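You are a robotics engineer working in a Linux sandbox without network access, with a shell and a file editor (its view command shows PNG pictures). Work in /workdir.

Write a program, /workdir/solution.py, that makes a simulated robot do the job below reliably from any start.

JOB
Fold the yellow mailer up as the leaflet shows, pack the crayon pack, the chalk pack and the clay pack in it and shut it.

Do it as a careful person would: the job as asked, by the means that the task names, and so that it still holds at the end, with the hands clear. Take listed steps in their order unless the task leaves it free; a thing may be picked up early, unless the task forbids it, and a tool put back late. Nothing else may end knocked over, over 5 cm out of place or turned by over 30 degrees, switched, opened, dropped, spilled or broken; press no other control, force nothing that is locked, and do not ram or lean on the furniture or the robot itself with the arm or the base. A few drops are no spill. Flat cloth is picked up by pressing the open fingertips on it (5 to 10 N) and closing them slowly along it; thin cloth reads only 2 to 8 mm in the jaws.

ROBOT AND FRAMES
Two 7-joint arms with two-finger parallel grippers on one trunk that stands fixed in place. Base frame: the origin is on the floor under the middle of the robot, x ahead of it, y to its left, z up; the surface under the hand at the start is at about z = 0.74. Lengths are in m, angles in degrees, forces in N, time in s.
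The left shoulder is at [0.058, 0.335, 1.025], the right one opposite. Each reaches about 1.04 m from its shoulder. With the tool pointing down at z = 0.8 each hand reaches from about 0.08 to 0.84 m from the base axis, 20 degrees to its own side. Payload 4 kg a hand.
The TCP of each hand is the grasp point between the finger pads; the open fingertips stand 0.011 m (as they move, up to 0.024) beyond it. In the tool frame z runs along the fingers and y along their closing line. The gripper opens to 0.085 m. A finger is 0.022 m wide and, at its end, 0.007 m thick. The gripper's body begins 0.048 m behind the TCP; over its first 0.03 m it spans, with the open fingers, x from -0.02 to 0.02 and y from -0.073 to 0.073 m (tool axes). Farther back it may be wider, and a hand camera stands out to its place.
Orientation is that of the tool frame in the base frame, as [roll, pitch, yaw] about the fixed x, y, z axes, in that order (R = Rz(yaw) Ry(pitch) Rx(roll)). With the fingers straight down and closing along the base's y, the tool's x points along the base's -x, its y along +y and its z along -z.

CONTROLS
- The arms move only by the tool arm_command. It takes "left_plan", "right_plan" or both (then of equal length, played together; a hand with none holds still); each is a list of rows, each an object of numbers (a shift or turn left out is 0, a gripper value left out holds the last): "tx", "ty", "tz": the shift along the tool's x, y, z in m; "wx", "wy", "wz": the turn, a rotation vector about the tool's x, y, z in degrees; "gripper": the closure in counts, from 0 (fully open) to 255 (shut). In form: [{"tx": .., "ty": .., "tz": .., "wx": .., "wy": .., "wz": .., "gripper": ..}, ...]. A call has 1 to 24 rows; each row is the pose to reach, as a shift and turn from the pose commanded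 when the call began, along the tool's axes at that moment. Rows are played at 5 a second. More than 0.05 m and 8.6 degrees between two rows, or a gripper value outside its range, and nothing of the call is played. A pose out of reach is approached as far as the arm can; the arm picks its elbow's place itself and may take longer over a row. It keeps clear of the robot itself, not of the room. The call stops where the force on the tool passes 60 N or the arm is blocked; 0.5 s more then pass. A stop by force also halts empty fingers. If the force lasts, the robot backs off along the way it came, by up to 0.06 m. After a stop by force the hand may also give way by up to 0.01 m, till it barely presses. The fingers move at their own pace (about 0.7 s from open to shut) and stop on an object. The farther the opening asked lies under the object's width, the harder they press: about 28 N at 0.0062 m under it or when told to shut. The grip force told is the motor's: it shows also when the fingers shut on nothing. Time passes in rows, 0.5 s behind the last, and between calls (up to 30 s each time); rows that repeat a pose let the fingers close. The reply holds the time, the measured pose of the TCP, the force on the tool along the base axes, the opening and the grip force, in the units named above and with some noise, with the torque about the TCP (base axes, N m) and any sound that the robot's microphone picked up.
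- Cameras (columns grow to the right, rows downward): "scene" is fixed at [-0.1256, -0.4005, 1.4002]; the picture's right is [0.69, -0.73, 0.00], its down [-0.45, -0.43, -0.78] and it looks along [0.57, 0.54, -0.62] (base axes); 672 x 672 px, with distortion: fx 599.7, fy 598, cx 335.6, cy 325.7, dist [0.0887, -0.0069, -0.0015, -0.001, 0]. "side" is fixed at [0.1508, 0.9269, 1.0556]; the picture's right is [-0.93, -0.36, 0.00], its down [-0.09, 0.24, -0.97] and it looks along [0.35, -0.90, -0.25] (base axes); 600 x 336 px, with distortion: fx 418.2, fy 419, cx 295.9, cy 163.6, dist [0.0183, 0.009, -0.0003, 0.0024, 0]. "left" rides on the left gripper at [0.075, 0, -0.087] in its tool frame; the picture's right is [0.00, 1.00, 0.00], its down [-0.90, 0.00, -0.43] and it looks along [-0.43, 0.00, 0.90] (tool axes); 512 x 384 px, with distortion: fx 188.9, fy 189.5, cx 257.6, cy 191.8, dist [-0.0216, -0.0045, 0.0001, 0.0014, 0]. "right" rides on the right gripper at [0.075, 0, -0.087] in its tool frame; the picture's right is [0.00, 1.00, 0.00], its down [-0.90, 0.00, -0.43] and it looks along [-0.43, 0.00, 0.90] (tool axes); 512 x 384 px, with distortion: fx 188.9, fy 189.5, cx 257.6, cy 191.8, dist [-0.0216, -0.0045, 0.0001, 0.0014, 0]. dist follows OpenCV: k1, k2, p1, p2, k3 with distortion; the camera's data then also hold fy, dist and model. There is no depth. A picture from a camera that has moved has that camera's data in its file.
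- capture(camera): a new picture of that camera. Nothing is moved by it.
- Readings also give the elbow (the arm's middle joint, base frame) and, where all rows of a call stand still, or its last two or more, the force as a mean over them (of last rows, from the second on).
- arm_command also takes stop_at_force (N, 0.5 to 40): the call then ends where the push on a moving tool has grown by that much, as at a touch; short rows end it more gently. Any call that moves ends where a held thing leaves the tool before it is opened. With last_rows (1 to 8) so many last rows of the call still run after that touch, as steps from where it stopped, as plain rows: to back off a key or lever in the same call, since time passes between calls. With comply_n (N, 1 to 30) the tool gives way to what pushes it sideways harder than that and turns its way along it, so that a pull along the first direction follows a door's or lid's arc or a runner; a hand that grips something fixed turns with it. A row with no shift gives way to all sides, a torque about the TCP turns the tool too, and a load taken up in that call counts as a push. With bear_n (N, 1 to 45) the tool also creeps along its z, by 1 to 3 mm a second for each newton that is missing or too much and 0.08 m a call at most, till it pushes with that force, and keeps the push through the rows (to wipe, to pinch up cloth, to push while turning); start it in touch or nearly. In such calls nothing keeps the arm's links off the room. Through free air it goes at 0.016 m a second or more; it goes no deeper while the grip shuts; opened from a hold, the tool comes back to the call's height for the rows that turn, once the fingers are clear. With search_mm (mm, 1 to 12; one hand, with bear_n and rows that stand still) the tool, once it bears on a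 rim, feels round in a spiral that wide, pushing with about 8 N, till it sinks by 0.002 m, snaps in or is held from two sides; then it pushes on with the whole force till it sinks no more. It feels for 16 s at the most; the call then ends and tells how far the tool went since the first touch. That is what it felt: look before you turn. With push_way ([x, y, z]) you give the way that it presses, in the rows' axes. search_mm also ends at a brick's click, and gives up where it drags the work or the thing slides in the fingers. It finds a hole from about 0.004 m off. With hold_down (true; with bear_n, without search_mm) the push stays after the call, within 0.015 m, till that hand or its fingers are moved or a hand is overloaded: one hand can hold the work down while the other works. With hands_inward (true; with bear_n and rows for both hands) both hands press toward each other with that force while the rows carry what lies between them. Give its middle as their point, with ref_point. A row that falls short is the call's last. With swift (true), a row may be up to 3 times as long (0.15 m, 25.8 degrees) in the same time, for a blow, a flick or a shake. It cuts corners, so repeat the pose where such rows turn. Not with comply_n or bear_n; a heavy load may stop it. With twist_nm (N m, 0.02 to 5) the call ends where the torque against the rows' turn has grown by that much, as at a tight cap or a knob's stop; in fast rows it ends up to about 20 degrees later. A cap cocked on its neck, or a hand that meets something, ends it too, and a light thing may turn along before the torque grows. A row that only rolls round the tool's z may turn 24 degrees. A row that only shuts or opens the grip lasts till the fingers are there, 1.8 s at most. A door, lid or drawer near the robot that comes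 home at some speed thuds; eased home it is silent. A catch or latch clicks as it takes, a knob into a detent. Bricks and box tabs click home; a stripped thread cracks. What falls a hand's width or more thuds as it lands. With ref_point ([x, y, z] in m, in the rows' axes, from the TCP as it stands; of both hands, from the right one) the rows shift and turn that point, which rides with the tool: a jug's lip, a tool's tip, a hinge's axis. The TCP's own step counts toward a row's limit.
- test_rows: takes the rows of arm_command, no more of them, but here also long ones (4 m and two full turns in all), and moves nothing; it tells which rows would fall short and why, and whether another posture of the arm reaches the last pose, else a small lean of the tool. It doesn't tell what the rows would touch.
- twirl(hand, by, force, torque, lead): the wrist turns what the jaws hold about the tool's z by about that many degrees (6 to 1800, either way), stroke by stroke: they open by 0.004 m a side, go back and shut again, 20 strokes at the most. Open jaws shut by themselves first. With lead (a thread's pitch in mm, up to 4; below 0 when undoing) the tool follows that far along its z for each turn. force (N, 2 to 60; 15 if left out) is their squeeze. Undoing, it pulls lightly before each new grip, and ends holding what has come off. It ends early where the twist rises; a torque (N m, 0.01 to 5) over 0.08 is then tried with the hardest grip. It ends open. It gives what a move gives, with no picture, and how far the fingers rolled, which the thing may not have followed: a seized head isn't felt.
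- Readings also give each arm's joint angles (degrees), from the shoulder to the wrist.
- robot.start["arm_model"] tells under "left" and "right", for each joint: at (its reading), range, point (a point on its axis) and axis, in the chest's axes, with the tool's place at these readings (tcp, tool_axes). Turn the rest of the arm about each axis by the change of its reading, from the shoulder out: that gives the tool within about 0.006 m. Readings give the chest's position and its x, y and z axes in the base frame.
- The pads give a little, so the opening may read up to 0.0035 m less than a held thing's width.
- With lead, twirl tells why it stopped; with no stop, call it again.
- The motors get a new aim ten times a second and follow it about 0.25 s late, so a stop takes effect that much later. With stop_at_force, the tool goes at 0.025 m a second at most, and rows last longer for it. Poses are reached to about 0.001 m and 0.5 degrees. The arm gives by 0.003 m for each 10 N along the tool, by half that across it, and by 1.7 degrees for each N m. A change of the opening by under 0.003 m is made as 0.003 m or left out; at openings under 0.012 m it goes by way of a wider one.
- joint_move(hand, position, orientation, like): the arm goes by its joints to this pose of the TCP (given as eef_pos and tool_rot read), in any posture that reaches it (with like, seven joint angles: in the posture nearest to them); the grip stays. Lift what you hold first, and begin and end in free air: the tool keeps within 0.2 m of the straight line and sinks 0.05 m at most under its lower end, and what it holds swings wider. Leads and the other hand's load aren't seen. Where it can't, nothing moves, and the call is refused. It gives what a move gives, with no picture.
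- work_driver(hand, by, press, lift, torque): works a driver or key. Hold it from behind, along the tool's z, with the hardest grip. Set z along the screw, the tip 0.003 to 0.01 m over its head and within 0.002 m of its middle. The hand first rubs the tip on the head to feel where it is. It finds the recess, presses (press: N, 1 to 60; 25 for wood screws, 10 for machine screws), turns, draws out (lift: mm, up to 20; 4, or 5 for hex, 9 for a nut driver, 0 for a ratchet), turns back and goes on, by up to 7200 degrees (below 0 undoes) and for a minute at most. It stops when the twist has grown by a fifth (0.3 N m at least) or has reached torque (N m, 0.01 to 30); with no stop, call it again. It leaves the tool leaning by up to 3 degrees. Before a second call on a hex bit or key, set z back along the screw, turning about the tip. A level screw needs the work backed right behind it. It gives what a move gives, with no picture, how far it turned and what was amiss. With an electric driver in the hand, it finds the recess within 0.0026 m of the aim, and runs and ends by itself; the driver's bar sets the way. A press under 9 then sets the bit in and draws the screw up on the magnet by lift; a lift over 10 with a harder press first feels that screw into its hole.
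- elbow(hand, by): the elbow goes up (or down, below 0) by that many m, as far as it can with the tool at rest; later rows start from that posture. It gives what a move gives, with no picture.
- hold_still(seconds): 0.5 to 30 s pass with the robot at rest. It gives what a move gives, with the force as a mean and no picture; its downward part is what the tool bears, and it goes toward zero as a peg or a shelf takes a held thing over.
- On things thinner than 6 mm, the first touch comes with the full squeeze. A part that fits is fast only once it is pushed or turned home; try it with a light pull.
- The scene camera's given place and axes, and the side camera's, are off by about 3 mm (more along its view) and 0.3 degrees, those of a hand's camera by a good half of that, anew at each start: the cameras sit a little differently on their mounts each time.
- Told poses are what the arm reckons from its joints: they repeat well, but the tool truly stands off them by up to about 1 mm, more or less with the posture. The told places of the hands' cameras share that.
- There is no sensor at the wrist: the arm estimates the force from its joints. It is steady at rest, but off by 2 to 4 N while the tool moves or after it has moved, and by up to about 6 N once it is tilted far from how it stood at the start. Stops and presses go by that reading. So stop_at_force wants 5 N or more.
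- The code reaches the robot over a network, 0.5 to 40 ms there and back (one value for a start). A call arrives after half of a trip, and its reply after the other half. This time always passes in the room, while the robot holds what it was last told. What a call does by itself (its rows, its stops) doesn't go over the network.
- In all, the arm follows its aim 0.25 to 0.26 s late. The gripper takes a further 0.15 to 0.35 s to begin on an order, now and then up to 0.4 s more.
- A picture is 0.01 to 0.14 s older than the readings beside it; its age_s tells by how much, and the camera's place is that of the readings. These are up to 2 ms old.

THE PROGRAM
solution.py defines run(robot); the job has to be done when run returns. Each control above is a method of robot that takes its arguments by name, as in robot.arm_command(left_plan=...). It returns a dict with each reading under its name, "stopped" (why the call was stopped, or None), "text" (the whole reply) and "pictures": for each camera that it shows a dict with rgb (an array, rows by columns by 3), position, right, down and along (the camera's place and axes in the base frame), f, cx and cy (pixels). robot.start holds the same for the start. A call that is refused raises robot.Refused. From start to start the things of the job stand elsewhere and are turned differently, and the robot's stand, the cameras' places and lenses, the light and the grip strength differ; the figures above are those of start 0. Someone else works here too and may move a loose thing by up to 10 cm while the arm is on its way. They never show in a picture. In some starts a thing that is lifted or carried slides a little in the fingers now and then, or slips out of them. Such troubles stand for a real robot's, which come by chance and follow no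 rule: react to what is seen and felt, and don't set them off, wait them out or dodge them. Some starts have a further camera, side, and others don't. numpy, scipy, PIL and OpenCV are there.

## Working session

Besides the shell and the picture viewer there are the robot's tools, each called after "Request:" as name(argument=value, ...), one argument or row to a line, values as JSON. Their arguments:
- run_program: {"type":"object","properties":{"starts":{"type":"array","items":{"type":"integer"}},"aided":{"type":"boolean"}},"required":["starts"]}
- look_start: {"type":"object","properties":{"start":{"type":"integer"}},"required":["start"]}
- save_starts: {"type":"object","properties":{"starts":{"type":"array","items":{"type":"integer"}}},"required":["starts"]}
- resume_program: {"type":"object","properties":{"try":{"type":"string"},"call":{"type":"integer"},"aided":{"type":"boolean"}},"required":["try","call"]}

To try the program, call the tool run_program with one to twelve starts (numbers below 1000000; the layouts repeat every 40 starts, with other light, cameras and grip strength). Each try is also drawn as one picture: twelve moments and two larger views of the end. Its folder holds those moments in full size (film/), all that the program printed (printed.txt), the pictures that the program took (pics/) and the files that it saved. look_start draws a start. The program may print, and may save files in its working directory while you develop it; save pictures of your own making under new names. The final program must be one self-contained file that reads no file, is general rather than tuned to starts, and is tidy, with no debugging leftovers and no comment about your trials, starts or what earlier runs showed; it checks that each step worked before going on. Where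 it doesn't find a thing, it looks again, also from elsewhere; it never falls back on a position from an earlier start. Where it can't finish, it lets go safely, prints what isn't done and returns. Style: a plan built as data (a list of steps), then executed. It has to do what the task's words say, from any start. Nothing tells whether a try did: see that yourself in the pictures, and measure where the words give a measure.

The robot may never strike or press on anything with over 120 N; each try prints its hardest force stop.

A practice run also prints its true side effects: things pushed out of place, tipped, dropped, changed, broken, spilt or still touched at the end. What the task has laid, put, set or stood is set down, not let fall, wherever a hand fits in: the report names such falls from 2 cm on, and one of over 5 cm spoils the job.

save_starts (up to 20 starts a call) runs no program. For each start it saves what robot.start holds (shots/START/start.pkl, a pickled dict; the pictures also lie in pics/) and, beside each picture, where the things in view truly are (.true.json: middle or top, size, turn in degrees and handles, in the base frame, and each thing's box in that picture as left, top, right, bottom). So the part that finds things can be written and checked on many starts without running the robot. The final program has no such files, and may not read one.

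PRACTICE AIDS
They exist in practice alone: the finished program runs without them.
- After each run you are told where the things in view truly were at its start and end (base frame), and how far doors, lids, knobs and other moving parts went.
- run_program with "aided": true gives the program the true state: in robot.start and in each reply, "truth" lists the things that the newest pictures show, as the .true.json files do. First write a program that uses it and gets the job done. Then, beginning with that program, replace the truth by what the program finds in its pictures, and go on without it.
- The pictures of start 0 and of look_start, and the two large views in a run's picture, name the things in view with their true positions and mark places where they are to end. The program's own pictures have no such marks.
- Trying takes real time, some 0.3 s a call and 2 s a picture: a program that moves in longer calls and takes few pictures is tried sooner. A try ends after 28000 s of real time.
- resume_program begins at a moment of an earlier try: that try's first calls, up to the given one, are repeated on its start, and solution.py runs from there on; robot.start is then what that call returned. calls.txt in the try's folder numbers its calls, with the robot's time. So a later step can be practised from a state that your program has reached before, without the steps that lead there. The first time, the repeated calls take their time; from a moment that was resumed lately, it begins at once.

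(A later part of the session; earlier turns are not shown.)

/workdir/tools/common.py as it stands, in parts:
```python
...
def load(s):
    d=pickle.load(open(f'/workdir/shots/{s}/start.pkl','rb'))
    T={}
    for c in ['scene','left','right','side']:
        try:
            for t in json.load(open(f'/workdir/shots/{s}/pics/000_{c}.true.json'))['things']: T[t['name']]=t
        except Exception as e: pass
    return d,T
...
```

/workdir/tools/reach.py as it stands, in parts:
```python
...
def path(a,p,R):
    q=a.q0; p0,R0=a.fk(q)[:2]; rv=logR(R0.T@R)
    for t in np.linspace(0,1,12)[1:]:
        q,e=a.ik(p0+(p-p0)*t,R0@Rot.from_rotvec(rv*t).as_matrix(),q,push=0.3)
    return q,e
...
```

```bash
cd /workdir; ls; ls dev tools runs
```

```text
dev
pics
runs
shots
solution.py
start0
tools
v
dev:
ab.py
e1.py
e2.py
e3.py
kin.py
lib.py
main.py
shape.py

runs:
003_start3
004_start3
005_start3
006_start3
007_start3
008_start3
009_start3
010_start3

tools:
avg.py
common.py
dry.py
fing.py
grip.py
maps.py
mont.py
reach.py
```

```bash
cd /workdir; cat dev/lib.py; echo ------; cat dev/ab.py; echo ------; cat dev/main.py
```

```text
import time, json, pickle
import numpy as np, cv2
from scipy.spatial.transform import Rotation as Rot, Slerp
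from PIL import Image
np.set_printoptions(precision=4, suppress=True, linewidth=200)
A=np.array
def unit(v): v=A(v,float); return v/np.linalg.norm(v)
def rot(axis,deg): return Rot.from_rotvec(unit(axis)*np.radians(deg)).as_matrix()
def frame(z,x):
    z=unit(z); x=A(x,float); x=unit(x-z*(x@z)); return np.stack([x,np.cross(z,x),z],1)
DOWN=np.diag([-1.,1,-1])
class Bot:
    def __init__(s,robot):
        s.r=robot; s.last=robot.start; s.cmd={}; s.T={}; s.n=0
        for h in ('left','right'): s.sync(h)
        s.absorb(robot.start)
    def absorb(s,rep):
        s.last={**s.last,**rep}
        tr=rep.get('truth')
        if tr:
            for t in (tr['things'] if isinstance(tr,dict) else tr): s.T[t['name']]=t
            s.fresh=[t['name'] for t in (tr['things'] if isinstance(tr,dict) else tr)]
        return rep
    def meas(s,h): return A(s.last[h+'_eef_pos'],float),Rot.from_euler('xyz',s.last[h+'_tool_rot'],degrees=True).as_matrix()
    def force(s,h): return A(s.last[h+'_ft_force'],float)
    def sync(s,h): s.cmd[h]=s.meas(h)
    def rows(s,h,poses):
        p0,R0=s.cmd[h]; out=[]
        for p,R,g in poses:
            t=R0.T@(p-p0); w=np.degrees(Rot.from_matrix(R0.T@R).as_rotvec())
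            row=dict(tx=t[0],ty=t[1],tz=t[2],wx=w[0],wy=w[1],wz=w[2]); row={k:float(v) for k,v in row.items()}
            if g is not None: row['gripper']=float(g)
            out.append(row)
        return out
    def play(s,plans,**kw):
        n=max(len(v) for v in plans.values())
        plans={h:v+[v[-1]]*(n-len(v)) for h,v in plans.items()}
        for i in range(0,n,20):
            part={h:v[i:i+20] for h,v in plans.items()}
            rep=s.absorb(s.r.arm_command(**{h+'_plan':s.rows(h,v) for h,v in part.items()},**kw))
            for h,v in part.items(): s.cmd[h]=v[-1][:2]
            for h in part:
                if np.linalg.norm(s.meas(h)[0]-s.cmd[h][0])>0.025 and not rep['stopped']:
                    raise RuntimeError('short '+h+' '+' | '.join(l for l in rep['text'].split('\n') if not l.startswith(('left_e','right_e','chest','left_ft','right_ft'))))
            if rep['stopped']:
                print('STOP',rep['stopped'])
                for h in part: s.sync(h)
                break
        return rep
    def dense(s,h,way,step=0.04,turn=8.):
        p0,R0=s.cmd[h]; out=[]
        for w in way:
            p,R=A(w[0],float),w[1]; g=w[2] if len(w)>2 else None
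            rv=Rot.from_matrix(R0.T@R).as_rotvec()
            n=max(1,int(np.ceil(max(np.linalg.norm(p-p0)/step,np.degrees(np.linalg.norm(rv))/turn)-1e-6)))
            for k in range(1,n+1): out.append((p0+(p-p0)*k/n,R0@Rot.from_rotvec(rv*k/n).as_matrix(),g))
            p0,R0=p,R
        return out
    def go(s,h,*way,step=0.04,turn=8.,**kw): return s.play({h:s.dense(h,way,step,turn)},**kw)
    def go2(s,L,R,step=0.04,turn=8.,**kw): return s.play({'left':s.dense('left',L,step,turn),'right':s.dense('right',R,step,turn)},**kw)
    def cap(s,c):
        return s.absorb(s.r.capture(camera=c))['pictures'][c]
    def show(s,tag,h=None):
        for k in ([h] if h else ['left','right']):
            p,R=s.meas(k); print(f"[{s.last['time']:.1f}] {tag} {k}: p",p,'err',(p-s.cmd[k][0])*1000,'F',s.force(k),'open',s.last[k+'_opening'],'q',s.last[k+'_joint angles'])
    def angles(s,tag=''):
        m=s.T['yellow mailer']
        print(f"[{s.last['time']:.1f}] {tag}",m['centre'],m['yaw'],m['tilt'],{k[14:]:t['now'] for k,t in s.T.items() if 'now' in t and k in s.fresh and abs(t['now'])>0.5})
    def box(s):
        m=s.T['yellow mailer']; return A([m['centre'][0],m['centre'][1],0.74]),rot([0,0,1],m['yaw'])
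def support(R,d,half=(11,7)):
    """offset (mm) from the tip's middle to the tip's farthest point along d"""
    d=A(d,float); o=np.zeros(3)
    for k in (0,1):
        c=R[:,k]@d
        if abs(c)>1e-3: o+=np.sign(c)*half[k]*R[:,k]
    return o
class Loc:
    def __init__(s,o,B): s.o=o; s.B=B
    def tip(s,p,R,g=None,reach=24): return (s.o+s.B@(A(p,float)-R[:,2]*reach)/1000,s.B@R,g)
    def low(s,p,R,g=None):
        p=A(p,float); return s.tip(p-[0,0,support(R,[0,0,-1])[2]],R,g)
def lean(u=0,v=0,spin=0):
    """local tool frame: wrist leans toward +u by u deg and toward +v by v deg; spin 0: camera toward -v; spin 90: camera toward +u"""
    return rot([0,1,0],u)@rot([1,0,0],-v)@rot([0,0,1],spin)@frame([0,0,-1],[0,-1,0])
def brief(b,L,h,tag):
    p,R=b.meas(h); t=L.B.T@(p+R[:,2]*0.024-L.o)*1000
    print(f"[{b.last['time']:.1f}] {tag} {h[0]} tip",t.round(1),'err',(L.B.T@(p-b.cmd[h][0])*1000).round(1),'F',(L.B.T@b.force(h)).round(1))
def where(b):
    """box frame from the truth, refined over the pivots that are fixed to the floor"""
    m=b.T['yellow mailer']; P=[[0,0]]; Q=[m['centre'][:2]]
    K={'back wall':(0,49),'front wall':(0,-49),'right outer wall':(93.4,0),'left outer wall':(-93.4,0)}
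    for k,p in K.items():
        if 'yellow mailer '+k in b.fresh: P.append(p); Q.append(b.T['yellow mailer '+k]['pivot'][:2])
    P=A(P)/1000; Q=A(Q); B=rot([0,0,1],m['yaw'])
    c=(Q-P@B[:2,:2].T).mean(0)
    return Loc(A([c[0],c[1],0.74]),B)
def press(b,L,h,u,v,R,force=35,z0=40):
    b.go(h,L.low([u,v,z0],R,255),L.low([u,v,10],R))
    b.go(h,*[L.low([u,v,2.7-force/3.1],R)]*2,step=0.005); brief(b,L,h,'hold')
def corner(L,p,R,d,g=None):
    """pose with the tip's edge that faces d at p"""
    return L.tip(A(p,float)-11*np.sign(R[:,0]@d)*R[:,0],R,g)
------
def back_wall(b,L):
    Rh=lean(35,0); Rv=lean(); U=45; d=A([0,-1,0])
    b.go2([L.low([U,275,120],Rv,255)],[L.low([140,-28,60],Rh,255)])
    press(b,L,'right',140,-28,Rh)
    def at(th,r,dz=0,R=Rv): t=np.radians(th); return corner(L,[U,49+r*np.cos(t),r*np.sin(t)+dz],R,d)
    b.go('left',at(0,213,20)); b.go('left',at(0,213,-0.5),at(0,200,-0.5),at(0,200,-0.5),step=0.005); brief(b,L,'left','edge')
    for a,c in ((0,10),(10,25),(25,55)):
        b.go('left',*[at(t,199,t/30) for t in np.arange(a+1.25,c+1,1.25 if c<20 else 2.5)]); brief(b,L,'left',f'th{c}'); b.angles()
    b.go('left',at(50,215)); b.cap('scene'); b.angles('released')
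    b.go('left',at(35,225),at(15,225,0))
    way=[at(t,205,-22) for t in range(25,81,8)]+[at(100,170),at(110,145),at(120,120)]
    b.go('left',*way,step=0.02); brief(b,L,'left','120'); b.angles()
    way2=[at(130,98),at(140,80),at(150,68,2),at(160,58,3)]
    b.go('left',*way2,step=0.012); brief(b,L,'left','160'); b.angles(); b.cap('scene')
    for t in (168,174,180):
        b.go('left',*[at(t,52,3)]*2,step=0.005); brief(b,L,'left',t); b.angles()
    b.go('left',*way2[::-1],at(120,120),at(100,170),at(80,200),at(70,240),step=0.03); b.cap('scene'); b.angles('released')
    b.go2([L.low([-60,130,260],Rv),L.low([-150,-20,260],Rv)],[L.low([140,-28,60],Rh),L.low([160,-100,120],Rv)])
def front_wall(b,L):
    Rh=lean(-38,0); Rv=lean(); U=22; d=A([0,1,0])
    b.go('left',L.low([-120,-40,130],Rh)); press(b,L,'left',-8,-22,Rh,42)
    def at(th,r,dz=0,R=Rv,U=U): t=np.radians(th); return corner(L,[U,-49-r*np.cos(t),r*np.sin(t)+dz],R,d)
    b.go('right',at(0,65,40)); b.go('right',at(0,65,-0.5),at(0,58,-0.5),at(0,42,-0.5),at(0,42,-0.5),step=0.005); brief(b,L,'right','edge')
    def edge(th,N=17):
        t=np.radians(th); return corner(L,[U,-49-58.4*np.cos(t)+N*np.cos(t+0.25),58.4*np.sin(t)-N*0.4*np.sin(t-0.25*min(1,th/8))],Rv,d)
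    for a,c in ((0,12),(12,24),(24,40),(40,60)):
        b.go('right',*[edge(t) for t in np.arange(a+2,c+1,2)]); brief(b,L,'right',f'th{c}'); b.angles()
    b.go('right',at(55,64),at(40,72)); b.angles('released')
    b.go('left',L.low([-8,-22,30],Rh),L.low([-145,0,60],Rh)); press(b,L,'left',-145,28,lean(-40,0))
    U=-55; R=lean(10,-15)
    b.go('right',at(15,75,0,R,U))
    way=[at(t,r,0,R,U) for t,r in ((20,60),(35,54),(50,50),(70,48),(90,48),(110,48),(130,48))]
    b.go('right',*way,step=0.01); brief(b,L,'right','130'); b.angles()
    for t in (150,165,172,180):
        b.go('right',*[at(t,50,6,R,U)]*2,step=0.008); brief(b,L,'right',t); b.angles()
    b.go('right',at(140,50,6,R,U),at(110,50,3,R,U),at(70,55,3,R,U),at(70,90,3,R,U),step=0.015); b.cap('scene'); b.angles('released')
    b.go2([L.low([-145,10,60],Rh),L.low([-180,-20,130],Rh)],[L.low([100,-100,130],Rv)])
------
def run(robot):
    b=Bot(robot); b.cap('scene'); back_wall(b,where(b)); front_wall(b,where(b)); b.cap('scene'); b.cap('side'); b.angles('end')
```

```bash
cd /workdir; cat tools/dry.py; echo ------; cat dev/kin.py; echo ------; cat dev/shape.py; echo -----; cat tools/common.py
```

```text
import sys,os; sys.path.insert(0,'/workdir/tools')
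from common import *
exec(open('/workdir/dev/lib.py').read()); exec(open('/workdir/dev/kin.py').read()); exec(open('/workdir/dev/shape.py').read())
from functools import lru_cache
@lru_cache(None)
def shp(half): b=hand_boxes(half); return b,box_points(b)
class Fake:
    class Refused(Exception): pass
    def __init__(s,n):
        s.start,s.T=load(n); s.start['truth']=list(s.T.values()); s.arm={h:Arm(s.start,h) for h in ('left','right')}
        s.q={h:a.q0 for h,a in s.arm.items()}; s.pose={h:a.fk(a.q0)[:2] for h,a in s.arm.items()}; s.g={'left':0,'right':0}; s.t=0; s.n=0; s.log=[]
    def rep(s):
        r=dict(time=s.t,stopped=None,text='',pictures={k:v for k,v in s.start['pictures'].items()})
        for h in s.arm:
            p,R=s.pose[h]; r.update({h+'_eef_pos':p,h+'_tool_rot':Rot.from_matrix(R).as_euler('xyz',degrees=True),h+'_ft_force':[0,0,0],h+'_ft_torque':[0,0,0],h+'_opening':0.085*(1-s.g[h]/255),h+'_joint angles':np.degrees(s.q[h]).round(1)})
        return r
    def clear(s):
        (pl,Rl),(pr,Rr)=s.pose['left'],s.pose['right']
        bl,Pl=shp(round(42.6*(1-s.g['left']/255)/3)*3); br,Pr=shp(round(42.6*(1-s.g['right']/255)/3)*3)
        WL=Pl@Rl.T+pl*1000; WR=Pr@Rr.T+pr*1000
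        low=min(WL[Pl[:,2]<-15,2].min(),WR[Pr[:,2]<-15,2].min())-740
        d=box_dist((WL-pr*1000)@Rr,br).min()
        segs=[]
        for h in s.arm:
            P=s.arm[h].fk(s.q[h])[2]; segs.append(np.vstack([np.linspace(P[a],P[b],8) for a,b in ((1,3),(3,5),(5,6))]))
        da=np.linalg.norm(segs[0][:,None]-segs[1],axis=2).min()*1000-95
        return d,da,low
    def arm_command(s,left_plan=None,right_plan=None,**kw):
        s.n+=1; plans={h:p for h,p in (('left',left_plan),('right',right_plan)) if p}; base=dict(s.pose); worst=[1e9]*3; msg=set()
        for i in range(len(next(iter(plans.values())))):
            for h,pl in plans.items():
                r=pl[i]; p0,R0=base[h]; p=p0+R0@A([r.get(k,0) for k in('tx','ty','tz')]); R=R0@Rot.from_rotvec(np.radians([r.get(k,0) for k in('wx','wy','wz')])).as_matrix()
                s.q[h],e=s.arm[h].ik(p,R,s.q[h],push=0.15); s.pose[h]=(p,R); s.g[h]=r.get('gripper',s.g[h])
                m=np.degrees(np.minimum(s.q[h]-s.arm[h].lo,s.arm[h].hi-s.q[h]))
                if e>1e-3: msg.add(f'{h} UNREACHABLE j{m.argmin()+1}')
                elif m.min()<4: msg.add(f'{h} near limit j{m.argmin()+1}')
            worst=np.minimum(worst,s.clear()); s.t+=0.2
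        s.t+=0.5
        if msg or worst[0]<12 or worst[1]<10 or worst[2]<-5: print(f'  !! call {s.n}',sorted(msg),'hands %.0f arms %.0f table %.0f'%tuple(worst),{h:np.degrees(s.q[h]).round().astype(int).tolist() for h in plans} if msg else '')
        return s.rep()
    def capture(s,camera): s.n+=1; return s.rep()
    def hold_still(s,seconds): s.n+=1; s.t+=seconds; return s.rep()
if __name__=='__main__':
    ns={}; exec(open('/workdir/solution.py').read(),ns)
    if len(sys.argv)<3: ns['print']=lambda *a,**k:None
    f=Fake(int(sys.argv[1])); ns['run'](f); print('dry done',f.n,'calls',round(f.t),'s')
------
def rodr(a,t):
    x,y,z=a; c,s=np.cos(t),np.sin(t); C=1-c
    return np.array([[c+x*x*C,x*y*C-z*s,x*z*C+y*s],[y*x*C+z*s,c+y*y*C,y*z*C-x*s],[z*x*C-y*s,z*y*C+x*s,c+z*z*C]])
def logR(R):
    w=np.array([R[2,1]-R[1,2],R[0,2]-R[2,0],R[1,0]-R[0,1]])/2; s=np.linalg.norm(w); c=(np.trace(R)-1)/2
    if s<1e-6: return w if c>0 else Rot.from_matrix(R).as_rotvec()
    return w/s*np.arctan2(s,c)
class Arm:
    def __init__(s,start,h):
        m=start['arm_model'][h]; C=A(start['chest axes'],float).T; c=A(start['chest position'],float)
        s.q0=np.radians(m['at']); s.lo,s.hi=np.radians(m['range']).T
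        s.pt=A(m['point'])@C.T+c; s.ax=A([unit(a) for a in m['axis']])@C.T
        s.tcp=C@A(m['tcp'])+c; s.R=C@A(m['tool_axes']).T
    def fk(s,q):
        R=np.eye(3); t=np.zeros(3); P=np.zeros((7,3)); X=np.zeros((7,3))
        for i in range(7):
            P[i]=R@s.pt[i]+t; X[i]=R@s.ax[i]; Q=rodr(X[i],q[i]-s.q0[i]); R=Q@R; t=Q@(t-P[i])+P[i]
        return R@s.tcp+t,R@s.R,P,X
    def ik(s,p,R,q,it=30,push=0.0):
        q=q.copy()
        for k in range(it):
            pp,RR,P,X=s.fk(q); e=np.r_[p-pp,0.3*logR(R@RR.T)]
            if np.abs(e).max()<1e-4 and k>1: break
            J=np.vstack([np.cross(X,pp-P).T,0.3*X.T])
            m=np.minimum(q-s.lo,s.hi-q); w=np.clip(m/0.3,0.05,1)
            Jp=(J*w).T@np.linalg.inv((J*w)@J.T+1e-5*np.eye(6)); d=Jp@e
            if push and k<2:
                g=np.clip(0.6-(q-s.lo),0,None)-np.clip(0.6-(s.hi-q),0,None); d+=push*(g-Jp@(J@g))
            q=np.clip(q+d*min(1,0.3/max(np.abs(d).max(),1e-9)),s.lo,s.hi)
        return q,np.linalg.norm(e)
------
def hand_boxes(half):
    """boxes (centre, half size, turn about x in deg) of a hand in its tool frame, mm; half: half the opening"""
    reach=-33+np.sqrt(57.5**2-(half-5.7)**2)
    B=[((0,0,-100),(38,38,24),0),((0,0,-190),(42,42,70),0),((0,0,-64),(20,30,15),0),((-48,0,-98),(12,16,18),0),((78,0,-100),(17,14,17),0),((50,0,-115),(16,8,8),0),((58,0,-150),(24,46,14),0)]
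    for s in (1,-1):
        B.append(((0,s*(half+3.5),reach-18.5),(11,3.5,18.5),0))
        B.append(((0,s*(half+9),reach-22),(8,4,17),0))
        a=A([half+25,reach-50]); b=A([58+half*0.22,-66-half*0.45]); d=b-a
        B.append(((0,s*(a[0]+b[0])/2,(a[1]+b[1])/2),(13.5,6,np.linalg.norm(d)/2+6),np.degrees(np.arctan2(-s*d[0],d[1]))))
        a=A([half+7.5,reach-44]); b=A([13,-77]); d=b-a
        B.append(((0,s*(a[0]+b[0])/2,(a[1]+b[1])/2),(19.5,7,np.linalg.norm(d)/2+5),np.degrees(np.arctan2(-s*d[0],d[1]))))
        B.append(((0,s*45,-80),(12,17,9),0))
    return [(A(c,float),A(h,float),rot([1,0,0],t)) for c,h,t in B]
def box_points(boxes,gap=9):
    out=[]
    for c,h,R in boxes:
        g=np.stack(np.meshgrid(*[np.linspace(-1,1,max(2,int(2*x/gap)+1)) for x in h]),-1).reshape(-1,3)
        g=g[np.abs(g).max(1)>0.999]*h
        if h[0]==h[1] and h[0]>30:
            r=np.linalg.norm(g[:,:2],axis=1); g[:,:2]*=np.minimum(1,h[0]/np.maximum(r,1e-9))[:,None]
        out.append(g@R.T+c)
    return np.vstack(out)
def box_dist(P,boxes):
    best=np.full(len(P),1e9)
    for c,h,R in boxes:
        l=(P-c)@R
        q=np.abs(l)-h if not (h[0]==h[1] and h[0]>30) else np.stack([np.linalg.norm(l[:,:2],axis=1)-h[0],np.abs(l[:,2])-h[2]],1)
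        best=np.minimum(best,np.linalg.norm(np.maximum(q,0),axis=1)+np.minimum(q.max(1),0))
    return best
-----
import pickle, json, numpy as np, cv2
from PIL import Image
def load(s):
    d=pickle.load(open(f'/workdir/shots/{s}/start.pkl','rb'))
    T={}
    for c in ['scene','left','right','side']:
        try:
            for t in json.load(open(f'/workdir/shots/{s}/pics/000_{c}.true.json'))['things']: T[t['name']]=t
        except Exception as e: pass
    return d,T
def project(cam,P):
    P=np.asarray(P,float)
    d=P-np.asarray(cam['position'])
    z=d@np.asarray(cam['along']); x=d@np.asarray(cam['right'])/z; y=d@np.asarray(cam['down'])/z
    k1,k2,p1,p2,k3=cam.get('dist',[0]*5)
    r2=x*x+y*y; k=1+k1*r2+k2*r2*r2+k3*r2**3
    xd=x*k+2*p1*x*y+p2*(r2+2*x*x); yd=y*k+p1*(r2+2*y*y)+2*p2*x*y
    return np.stack([cam['f']*xd+cam['cx'],cam.get('fy',cam['f'])*yd+cam['cy']],-1)
def rectify(cam,c,yaw,z,ur,vr,res):
    u=np.arange(ur[0],ur[1],res); v=np.arange(vr[1],vr[0],-res)
    U,V=np.meshgrid(u,v); a=np.radians(yaw)
    P=np.stack([c[0]+U*np.cos(a)-V*np.sin(a),c[1]+U*np.sin(a)+V*np.cos(a),U*0+z],-1)
    q=project(cam,P).astype(np.float32)
    return cv2.remap(cam['rgb'],q[...,0],q[...,1],cv2.INTER_CUBIC)
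```

View /workdir/start0/pics/000_scene.png

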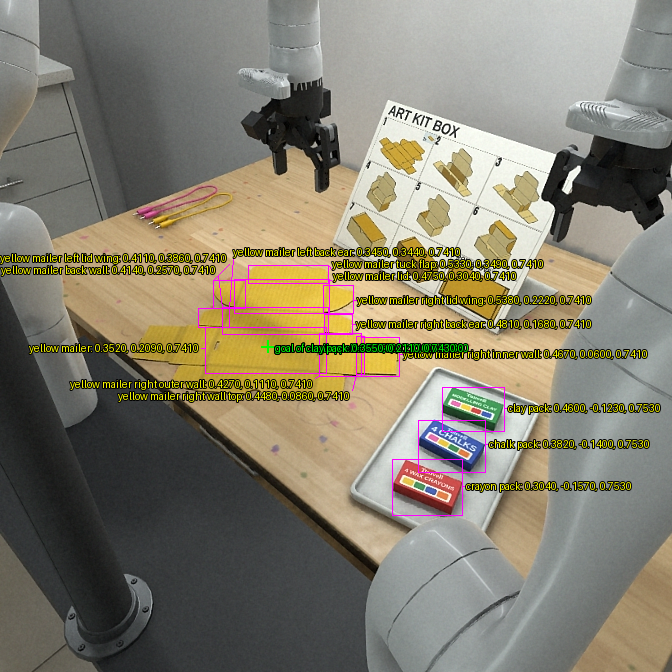

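```bash
cd /workdir; cat > tools/lay.py <<'E'
import sys; sys.path.insert(0,'/workdir/tools')
from common import *
for s in range(40):
    d,T=load(s); m=T['yellow mailer']
    names=[k for k in T if not k.startswith('yellow')]
    tr=[t for k,t in T.items() if 'tray' in k]; lf=[t for k,t in T.items() if 'leaf' in k]
    print(s,m['centre'][:2],m['yaw'],'tray',tr[0].get('centre',tr[0].get('top'))[:2] if tr else None,tr[0].get('yaw') if tr else None,'leaf',lf[0].get('centre',lf[0].get('top'))[:2] if lf else None,lf[0].get('yaw') if lf else None,'side' in d['pictures'])
E
python3 tools/lay.py; for s in 6 16 10; do cat dev/lib.py dev/ab.py dev/main.py > solution.py; python3 tools/dry.py $s; done
```

```text
0 [0.352, 0.209] -52.0 tray None None leaf None None True
1 [0.352, 0.212] -79.0 tray [0.391, -0.155] -82.0 leaf None None True
2 [0.329, 0.181] -101.0 tray [0.387, -0.151] -75.0 leaf [0.725, 0.226] -72.0 True
3 [0.324, 0.184] -85.0 tray [0.383, -0.143] -71.0 leaf None None True
4 [0.351, 0.32] -83.0 tray [0.428, -0.037] -84.0 leaf None None True
5 [0.426, 0.06] -112.0 tray None None leaf None None True
6 [0.347, 0.157] -104.0 tray [0.438, -0.135] -82.0 leaf [0.73, 0.152] -97.0 True
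7 [0.344, 0.183] -56.0 tray [0.367, -0.159] -94.0 leaf None None True
8 [0.336, 0.179] -120.0 tray [0.377, -0.154] -77.0 leaf None None True
9 [0.391, 0.214] -124.0 tray [0.453, -0.155] -82.0 leaf None None True
10 [0.401, 0.163] -117.0 tray [0.486, -0.163] -86.0 leaf None None True
11 [0.4, 0.11] -116.0 tray None None leaf None None True
12 [0.315, 0.249] -67.0 tray [0.395, -0.112] -79.0 leaf [0.749, 0.254] -102.0 True
13 [0.412, 0.083] -73.0 tray [0.485, -0.265] -81.0 leaf None None True
14 [0.358, 0.163] -75.0 tray [0.451, -0.197] -82.0 leaf None None True
15 [0.361, 0.084] -110.0 tray [0.424, -0.238] -86.0 leaf None None True
16 [0.382, 0.182] -110.0 tray [0.504, -0.134] -81.0 leaf None None True
17 [0.403, 0.196] -77.0 tray [0.503, -0.154] -101.0 leaf None None True
18 [0.383, 0.179] -66.0 tray [0.417, -0.203] -84.0 leaf None None True
19 [0.371, 0.165] -75.0 tray None None leaf [0.773, 0.128] -99.0 True
20 [0.314, 0.201] -69.0 tray [0.378, -0.104] -86.0 leaf None None True
21 [0.352, 0.188] -73.0 tray [0.433, -0.164] -69.0 leaf [0.763, 0.209] -77.0 True
22 [0.34, 0.169] -105.0 tray None None leaf [0.742, 0.196] -80.0 True
23 [0.41, 0.211] -84.0 tray [0.473, -0.093] -81.0 leaf None None True
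24 [0.354, 0.209] -93.0 tray None None leaf [0.74, 0.187] -97.0 True
25 [0.327, 0.125] -73.0 tray [0.395, -0.261] -69.0 leaf [0.715, 0.124] -84.0 True
26 [0.348, 0.149] -90.0 tray [0.368, -0.158] -95.0 leaf None None True
27 [0.314, 0.275] -122.0 tray [0.391, -0.11] 97.0 leaf None None True
28 [0.506, 0.163] -110.0 tray [0.597, -0.151] -86.0 leaf None None True
29 [0.352, 0.211] -81.0 tray [0.372, -0.162] -81.0 leaf [0.739, 0.198] -81.0 True
30 [0.394, 0.307] -85.0 tray [0.447, -0.068] -96.0 leaf None None True
31 [0.429, 0.171] -114.0 tray [0.535, -0.185] 91.0 leaf None None True
32 [0.321, 0.157] -91.0 tray [0.389, -0.158] -85.0 leaf [0.728, 0.193] -102.0 True
33 [0.404, 0.208] -114.0 tray [0.47, -0.152] -94.0 leaf None None True
34 [0.352, 0.158] -92.0 tray [0.42, -0.211] -89.0 leaf [0.758, 0.158] -86.0 True
35 [0.312, 0.171] -78.0 tray [0.378, -0.148] -99.0 leaf [0.745, 0.201] -96.0 True
36 [0.319, 0.264] -72.0 tray [0.376, -0.1] -94.0 leaf [0.749, 0.241] -109.0 True
37 [0.333, 0.204] -78.0 tray [0.402, -0.175] -85.0 leaf [0.729, 0.229] -85.0 True
38 [0.398, 0.18] -84.0 tray None None leaf None None True
39 [0.339, 0.141] -103.0 tray [0.479, -0.115] -101.0 leaf None None True
  !! call 2 ['right near limit j4'] hands 146 arms 193 table 83 {'left': [12, 54, -37, 60, 31, 75, 149], 'right': [23, 34, -27, 142, 10, -23, 113]}
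  !! call 3 ['right near limit j4'] hands 215 arms 278 table 33 {'right': [27, 44, -22, 143, 8, -35, 119]}
  !! call 4 ['right near limit j4'] hands 229 arms 270 table 14 {'right': [26, 49, -24, 143, 5, -39, 124]}
  !! call 22 ['right near limit j4'] hands 204 arms 217 table 49 {'left': [-66, 18, -87, 108, 19, 72, 167], 'right': [68, 23, 2, 112, -1, 46, 100]}
dry done 46 calls 69 s
dry done 46 calls 69 s
dry done 46 calls 69 s
```

Request:
run_program(
  starts=[16],
  aided=true,
)

```text
start 16: the program ran to its end; ended at 71 s after 46 calls; force stops 0; side effects: none; picture: runs/011_start16/film.png
truly, at the start (base frame, m): yellow mailer middle [0.382, 0.182, 0.741], turned -110.0 degrees; crayon pack middle [0.425, -0.146, 0.753], turned -77.0 degrees; yellow mailer inside top [0.386, 0.181, 0.743], turned -110.0 degrees; chalk pack middle [0.504, -0.134, 0.753], turned -86.0 degrees; clay pack middle [0.583, -0.122, 0.753], turned -78.0 degrees; yellow mailer left back ear middle [0.493, 0.261, 0.741], turned to 0.0 degrees (shut 90.0, open 0.0); yellow mailer left lid wing middle [0.564, 0.226, 0.741], turned to 0.0 degrees (shut 90.0, open 0.0); yellow mailer left inner wall middle [0.447, 0.359, 0.741], turned to -0.0 degrees (shut 90.0, open 0.0); yellow mailer left wall top middle [0.436, 0.329, 0.741], turned to -0.0 degrees (shut 90.0, open 0.0); yellow mailer left outer wall middle [0.425, 0.298, 0.741], turned to -0.0 degrees (shut 90.0, open 0.0); yellow mailer back wall middle [0.456, 0.155, 0.741], turned to -0.0 degrees (shut 90.0, open 0.0); art goods tray middle [0.504, -0.134, 0.747], turned -81.0 degrees; yellow mailer lid middle [0.528, 0.129, 0.741], turned to -0.0 degrees (shut 90.0, open 0.0); yellow mailer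 left front ear middle [0.348, 0.313, 0.741], turned to -0.0 degrees (shut 90.0, open 0.0); yellow mailer tuck flap middle [0.597, 0.104, 0.741], turned to -0.0 degrees (shut 90.0, open 0.0); green plug middle [0.577, -0.327, 0.746], turned -90.0 degrees
truly, at the end (base frame, m): yellow mailer middle [0.387, 0.184, 0.742], turned -106.0 degrees; crayon pack middle [0.425, -0.146, 0.753], turned -77.0 degrees; yellow mailer inside top [0.39, 0.183, 0.743], turned -106.0 degrees; chalk pack middle [0.504, -0.134, 0.753], turned -86.0 degrees; clay pack middle [0.583, -0.122, 0.753], turned -78.0 degrees; yellow mailer right front ear middle [0.283, 0.098, 0.752], turned to 0.0 degrees (shut 90.0, open 0.0); yellow mailer left inner wall middle [0.439, 0.364, 0.742], turned to 0.0 degrees (shut 90.0, open 0.0); yellow mailer left wall top middle [0.43, 0.334, 0.742], turned to 0.3 degrees (shut 90.0, open 0.0); yellow mailer left outer wall middle [0.421, 0.302, 0.742], turned to -0.0 degrees (shut 90.0, open 0.0); yellow mailer left front ear middle [0.346, 0.312, 0.752], turned to 0.1 degrees (shut 90.0, open 0.0); yellow mailer front wall middle [0.314, 0.205, 0.752], turned to 22.0 degrees (shut 90.0, open 0.0); yellow mailer right outer wall middle [0.352, 0.066, 0.742], turned to 0.0 degrees (shut 90.0, open 0.0); yellow mailer right wall top middle [0.343, 0.035, 0.742], turned to 0.4 degrees (shut 90.0, open 0.0); yellow mailer left back ear middle [0.492, 0.269, 0.742], turned to 0.0 degrees (shut 90.0, open 0.0); yellow mailer right inner wall middle [0.334, 0.004, 0.742], turned to -0.0 degrees (shut 90.0, open 0.0); yellow mailer right back ear middle [0.429, 0.056, 0.742], turned to 0.0 degrees (shut 90.0, open 0.0)
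truly, parts that move: yellow mailer left back ear turns from 90 (shut) to 0 (open) degrees: 0 at the start, 0 to 0 on the way, 0 at the end; yellow mailer left lid wing turns from 90 (shut) to 0 (open) degrees: 0 at the start, 0 to 0 on the way, -0 at the end; yellow mailer left inner wall turns from 90 (shut) to 0 (open) degrees: -0 at the start, -0 to -0 on the way, 0 at the end; yellow mailer left wall top turns from 90 (shut) to 0 (open) degrees: -0 at the start, -0 to 0.3 on the way, 0.3 at the end; yellow mailer left outer wall turns from 90 (shut) to 0 (open) degrees: -0 at the start, -0 to 0.1 on the way, -0 at the end; yellow mailer back wall turns from 90 (shut) to 0 (open) degrees: -0 at the start, -0 to 5.2 on the way, 0 at the end; yellow mailer lid turns from 90 (shut) to 0 (open) degrees: -0 at the start, -0 to 6.6 on the way, 0.1 at the end; yellow mailer left front ear turns from 90 (shut) to 0 (open) degrees: -0 at the start, -0 to 0.1 on the way, 0.1 at the end
85, 0.742] -109.0 0 {}
[15.4] th55 l tip [ 45.  177.3 162.4] err [ 0.  -0.4  0.1] F [-0.3  0.3 -1.3]
[15.4]  [0.38, 0.185, 0.742] -109.0 0 {}
[16.1] released [0.38, 0.185, 0.742] -109.0 0 {}
[23.4] 120 l tip [ 45.4  -0.8 103.8] err [ 0.4 -0.8 -0.1] F [ 0.7 -0.3 -1.1]
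[23.4]  [0.38, 0.185, 0.742] -109.0 0 {}
[25.7] 160 l tip [45.2  5.3 23. ] err [ 0.2 -0.2  0.2] F [-0.1 -0.7 -0.5]
[25.7]  [0.38, 0.185, 0.742] -109.0 0 {}
[26.9] 168 l tip [45.6  8.5 14.2] err [ 0.7 -0.6  0.4] F [ 0.4 -1.3 -0.4]
[26.9]  [0.38, 0.185, 0.742] -109.0 0 {}
[28.0] 174 l tip [44.5  7.7  8.6] err [-0.4 -0.6  0.2] F [-0.6 -0.1 -1.3]
[28.0]  [0.38, 0.185, 0.742] -109.0 0 {}
[29.1] 180 l tip [44.8  7.6  2.7] err [-0.2 -0.4 -0.3] F [-0.7 -0.8 -0.5]
[29.1]  [0.38, 0.185, 0.742] -109.0 0 {}
[32.2] released [0.38, 0.185, 0.742] -109.0 0 {}
[39.6] hold l tip [ -8.3 -22.    4.6] err [-0.4 -0.  11. ] F [-3.4 -5.8 28.3]
[44.8] edge r tip [  23.7 -113.9   -0.5] err [  1.5 -11.5   0. ] F [  4.3 -14.    1.7]
[46.5] th12 r tip [  23.8 -111.3   10.1] err [ 1.6 -9.1 -2.3] F [ 0.9 -9.6 -1.3]
[46.5]  [0.387, 0.184, 0.741] -107.0 0 {'front wall': 10.5}
[48.2] th24 r tip [  23.8 -108.5   20.3] err [ 1.6 -8.2 -2.3] F [  3.4 -10.1  -3.5]
[48.2]  [0.387, 0.184, 0.741] -107.0 0 {'front wall': 20.9}
[50.4] th40 r tip [  23.5 -102.5   33.3] err [ 1.2 -7.4 -1.3] F [ 4.1 -9.9 -0.2]
[50.4]  [0.387, 0.184, 0.741] -107.0 0 {'front wall': 34.9}
[52.9] th60 r tip [ 23.2 -91.1  45.8] err [ 1.  -6.2  0.1] F [ 3.3 -8.2  2.9]
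[52.9]  [0.387, 0.184, 0.741] -107.0 0 {'front wall': 51.3}
[53.8] released [0.387, 0.184, 0.741] -107.0 0 {'front wall': 21.3}
[58.0] hold l tip [-144.9   27.8    5. ] err [ 0.  -0.2  9. ] F [-0.8 -5.4 18.9]
[62.4] 130 r tip [-54.8 -27.7  33.4] err [ 0.6  1.1 -0.6] F [ 0.4 -0.6  0.5]
[62.4]  [0.387, 0.184, 0.742] -106.0 0 {'front wall': 22.0}
[63.5] 150 r tip [-54.9 -16.2  27.1] err [ 0.6  0.1 -1.1] F [1.  0.2 1. ]
[63.5]  [0.387, 0.184, 0.742] -106.0 0 {'front wall': 22.0}
[64.6] 165 r tip [-54.7 -10.2  15.4] err [ 0.7  1.1 -0.8] F [3.  1.5 2.2]
[64.6]  [0.387, 0.184, 0.742] -106.0 0 {'front wall': 22.0}
[65.6] 172 r tip [-55.   -9.4   9.1] err [ 0.5  0.8 -1.1] F [3.2 1.5 3.7]
[65.6]  [0.387, 0.184, 0.742] -106.0 0 {'front wall': 22.0}
[66.5] 180 r tip [-56.1  -9.3   5.4] err [-0.6  0.3  2.2] F [3.3 0.5 7.4]
[66.5]  [0.387, 0.184, 0.742] -106.0 0 {'front wall': 22.0}
[69.3] released [0.387, 0.184, 0.742] -106.0 0 {'front wall': 22.0}
[70.9] end [0.387, 0.184, 0.742] -106.0 0 {'front wall': 22.0}
```

```bash
cd /workdir; head -20 runs/011_start16/printed.txt
```

```text
[5.2] hold r tip [139.5 -27.4   3.9] err [-0.3  0.5  8.3] F [ 8.2  0.9 20.1]
[8.6] edge l tip [ 41.9 264.9   1.6] err [-3.   4.5  2.1] F [-0.4  9.1 -1.4]
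[10.7] th10 l tip [ 41.5 260.9  37.4] err [-3.4  4.6  2.5] F [-2.1  6.9  0.1]
[10.7]  [0.38, 0.185, 0.742] -109.0 0 {'back wall': 5.2, 'lid': 6.6, 'tuck flap': 1.9}
[12.4] th25 l tip [ 45.3 241.9  80.8] err [ 0.3 -0.3 -0.1] F [-0.8 -1.1 -0.6]
[12.4]  [0.38, 0.185, 0.742] -109.0 0 {}
[15.4] th55 l tip [ 45.  177.3 162.4] err [ 0.  -0.4  0.1] F [-0.3  0.3 -1.3]
[15.4]  [0.38, 0.185, 0.742] -109.0 0 {}
[16.1] released [0.38, 0.185, 0.742] -109.0 0 {}
[23.4] 120 l tip [ 45.4  -0.8 103.8] err [ 0.4 -0.8 -0.1] F [ 0.7 -0.3 -1.1]
[23.4]  [0.38, 0.185, 0.742] -109.0 0 {}
[25.7] 160 l tip [45.2  5.3 23. ] err [ 0.2 -0.2  0.2] F [-0.1 -0.7 -0.5]
[25.7]  [0.38, 0.185, 0.742] -109.0 0 {}
[26.9] 168 l tip [45.6  8.5 14.2] err [ 0.7 -0.6  0.4] F [ 0.4 -1.3 -0.4]
[26.9]  [0.38, 0.185, 0.742] -109.0 0 {}
[28.0] 174 l tip [44.5  7.7  8.6] err [-0.4 -0.6  0.2] F [-0.6 -0.1 -1.3]
[28.0]  [0.38, 0.185, 0.742] -109.0 0 {}
[29.1] 180 l tip [44.8  7.6  2.7] err [-0.2 -0.4 -0.3] F [-0.7 -0.8 -0.5]
[29.1]  [0.38, 0.185, 0.742] -109.0 0 {}
[32.2] released [0.38, 0.185, 0.742] -109.0 0 {}
```

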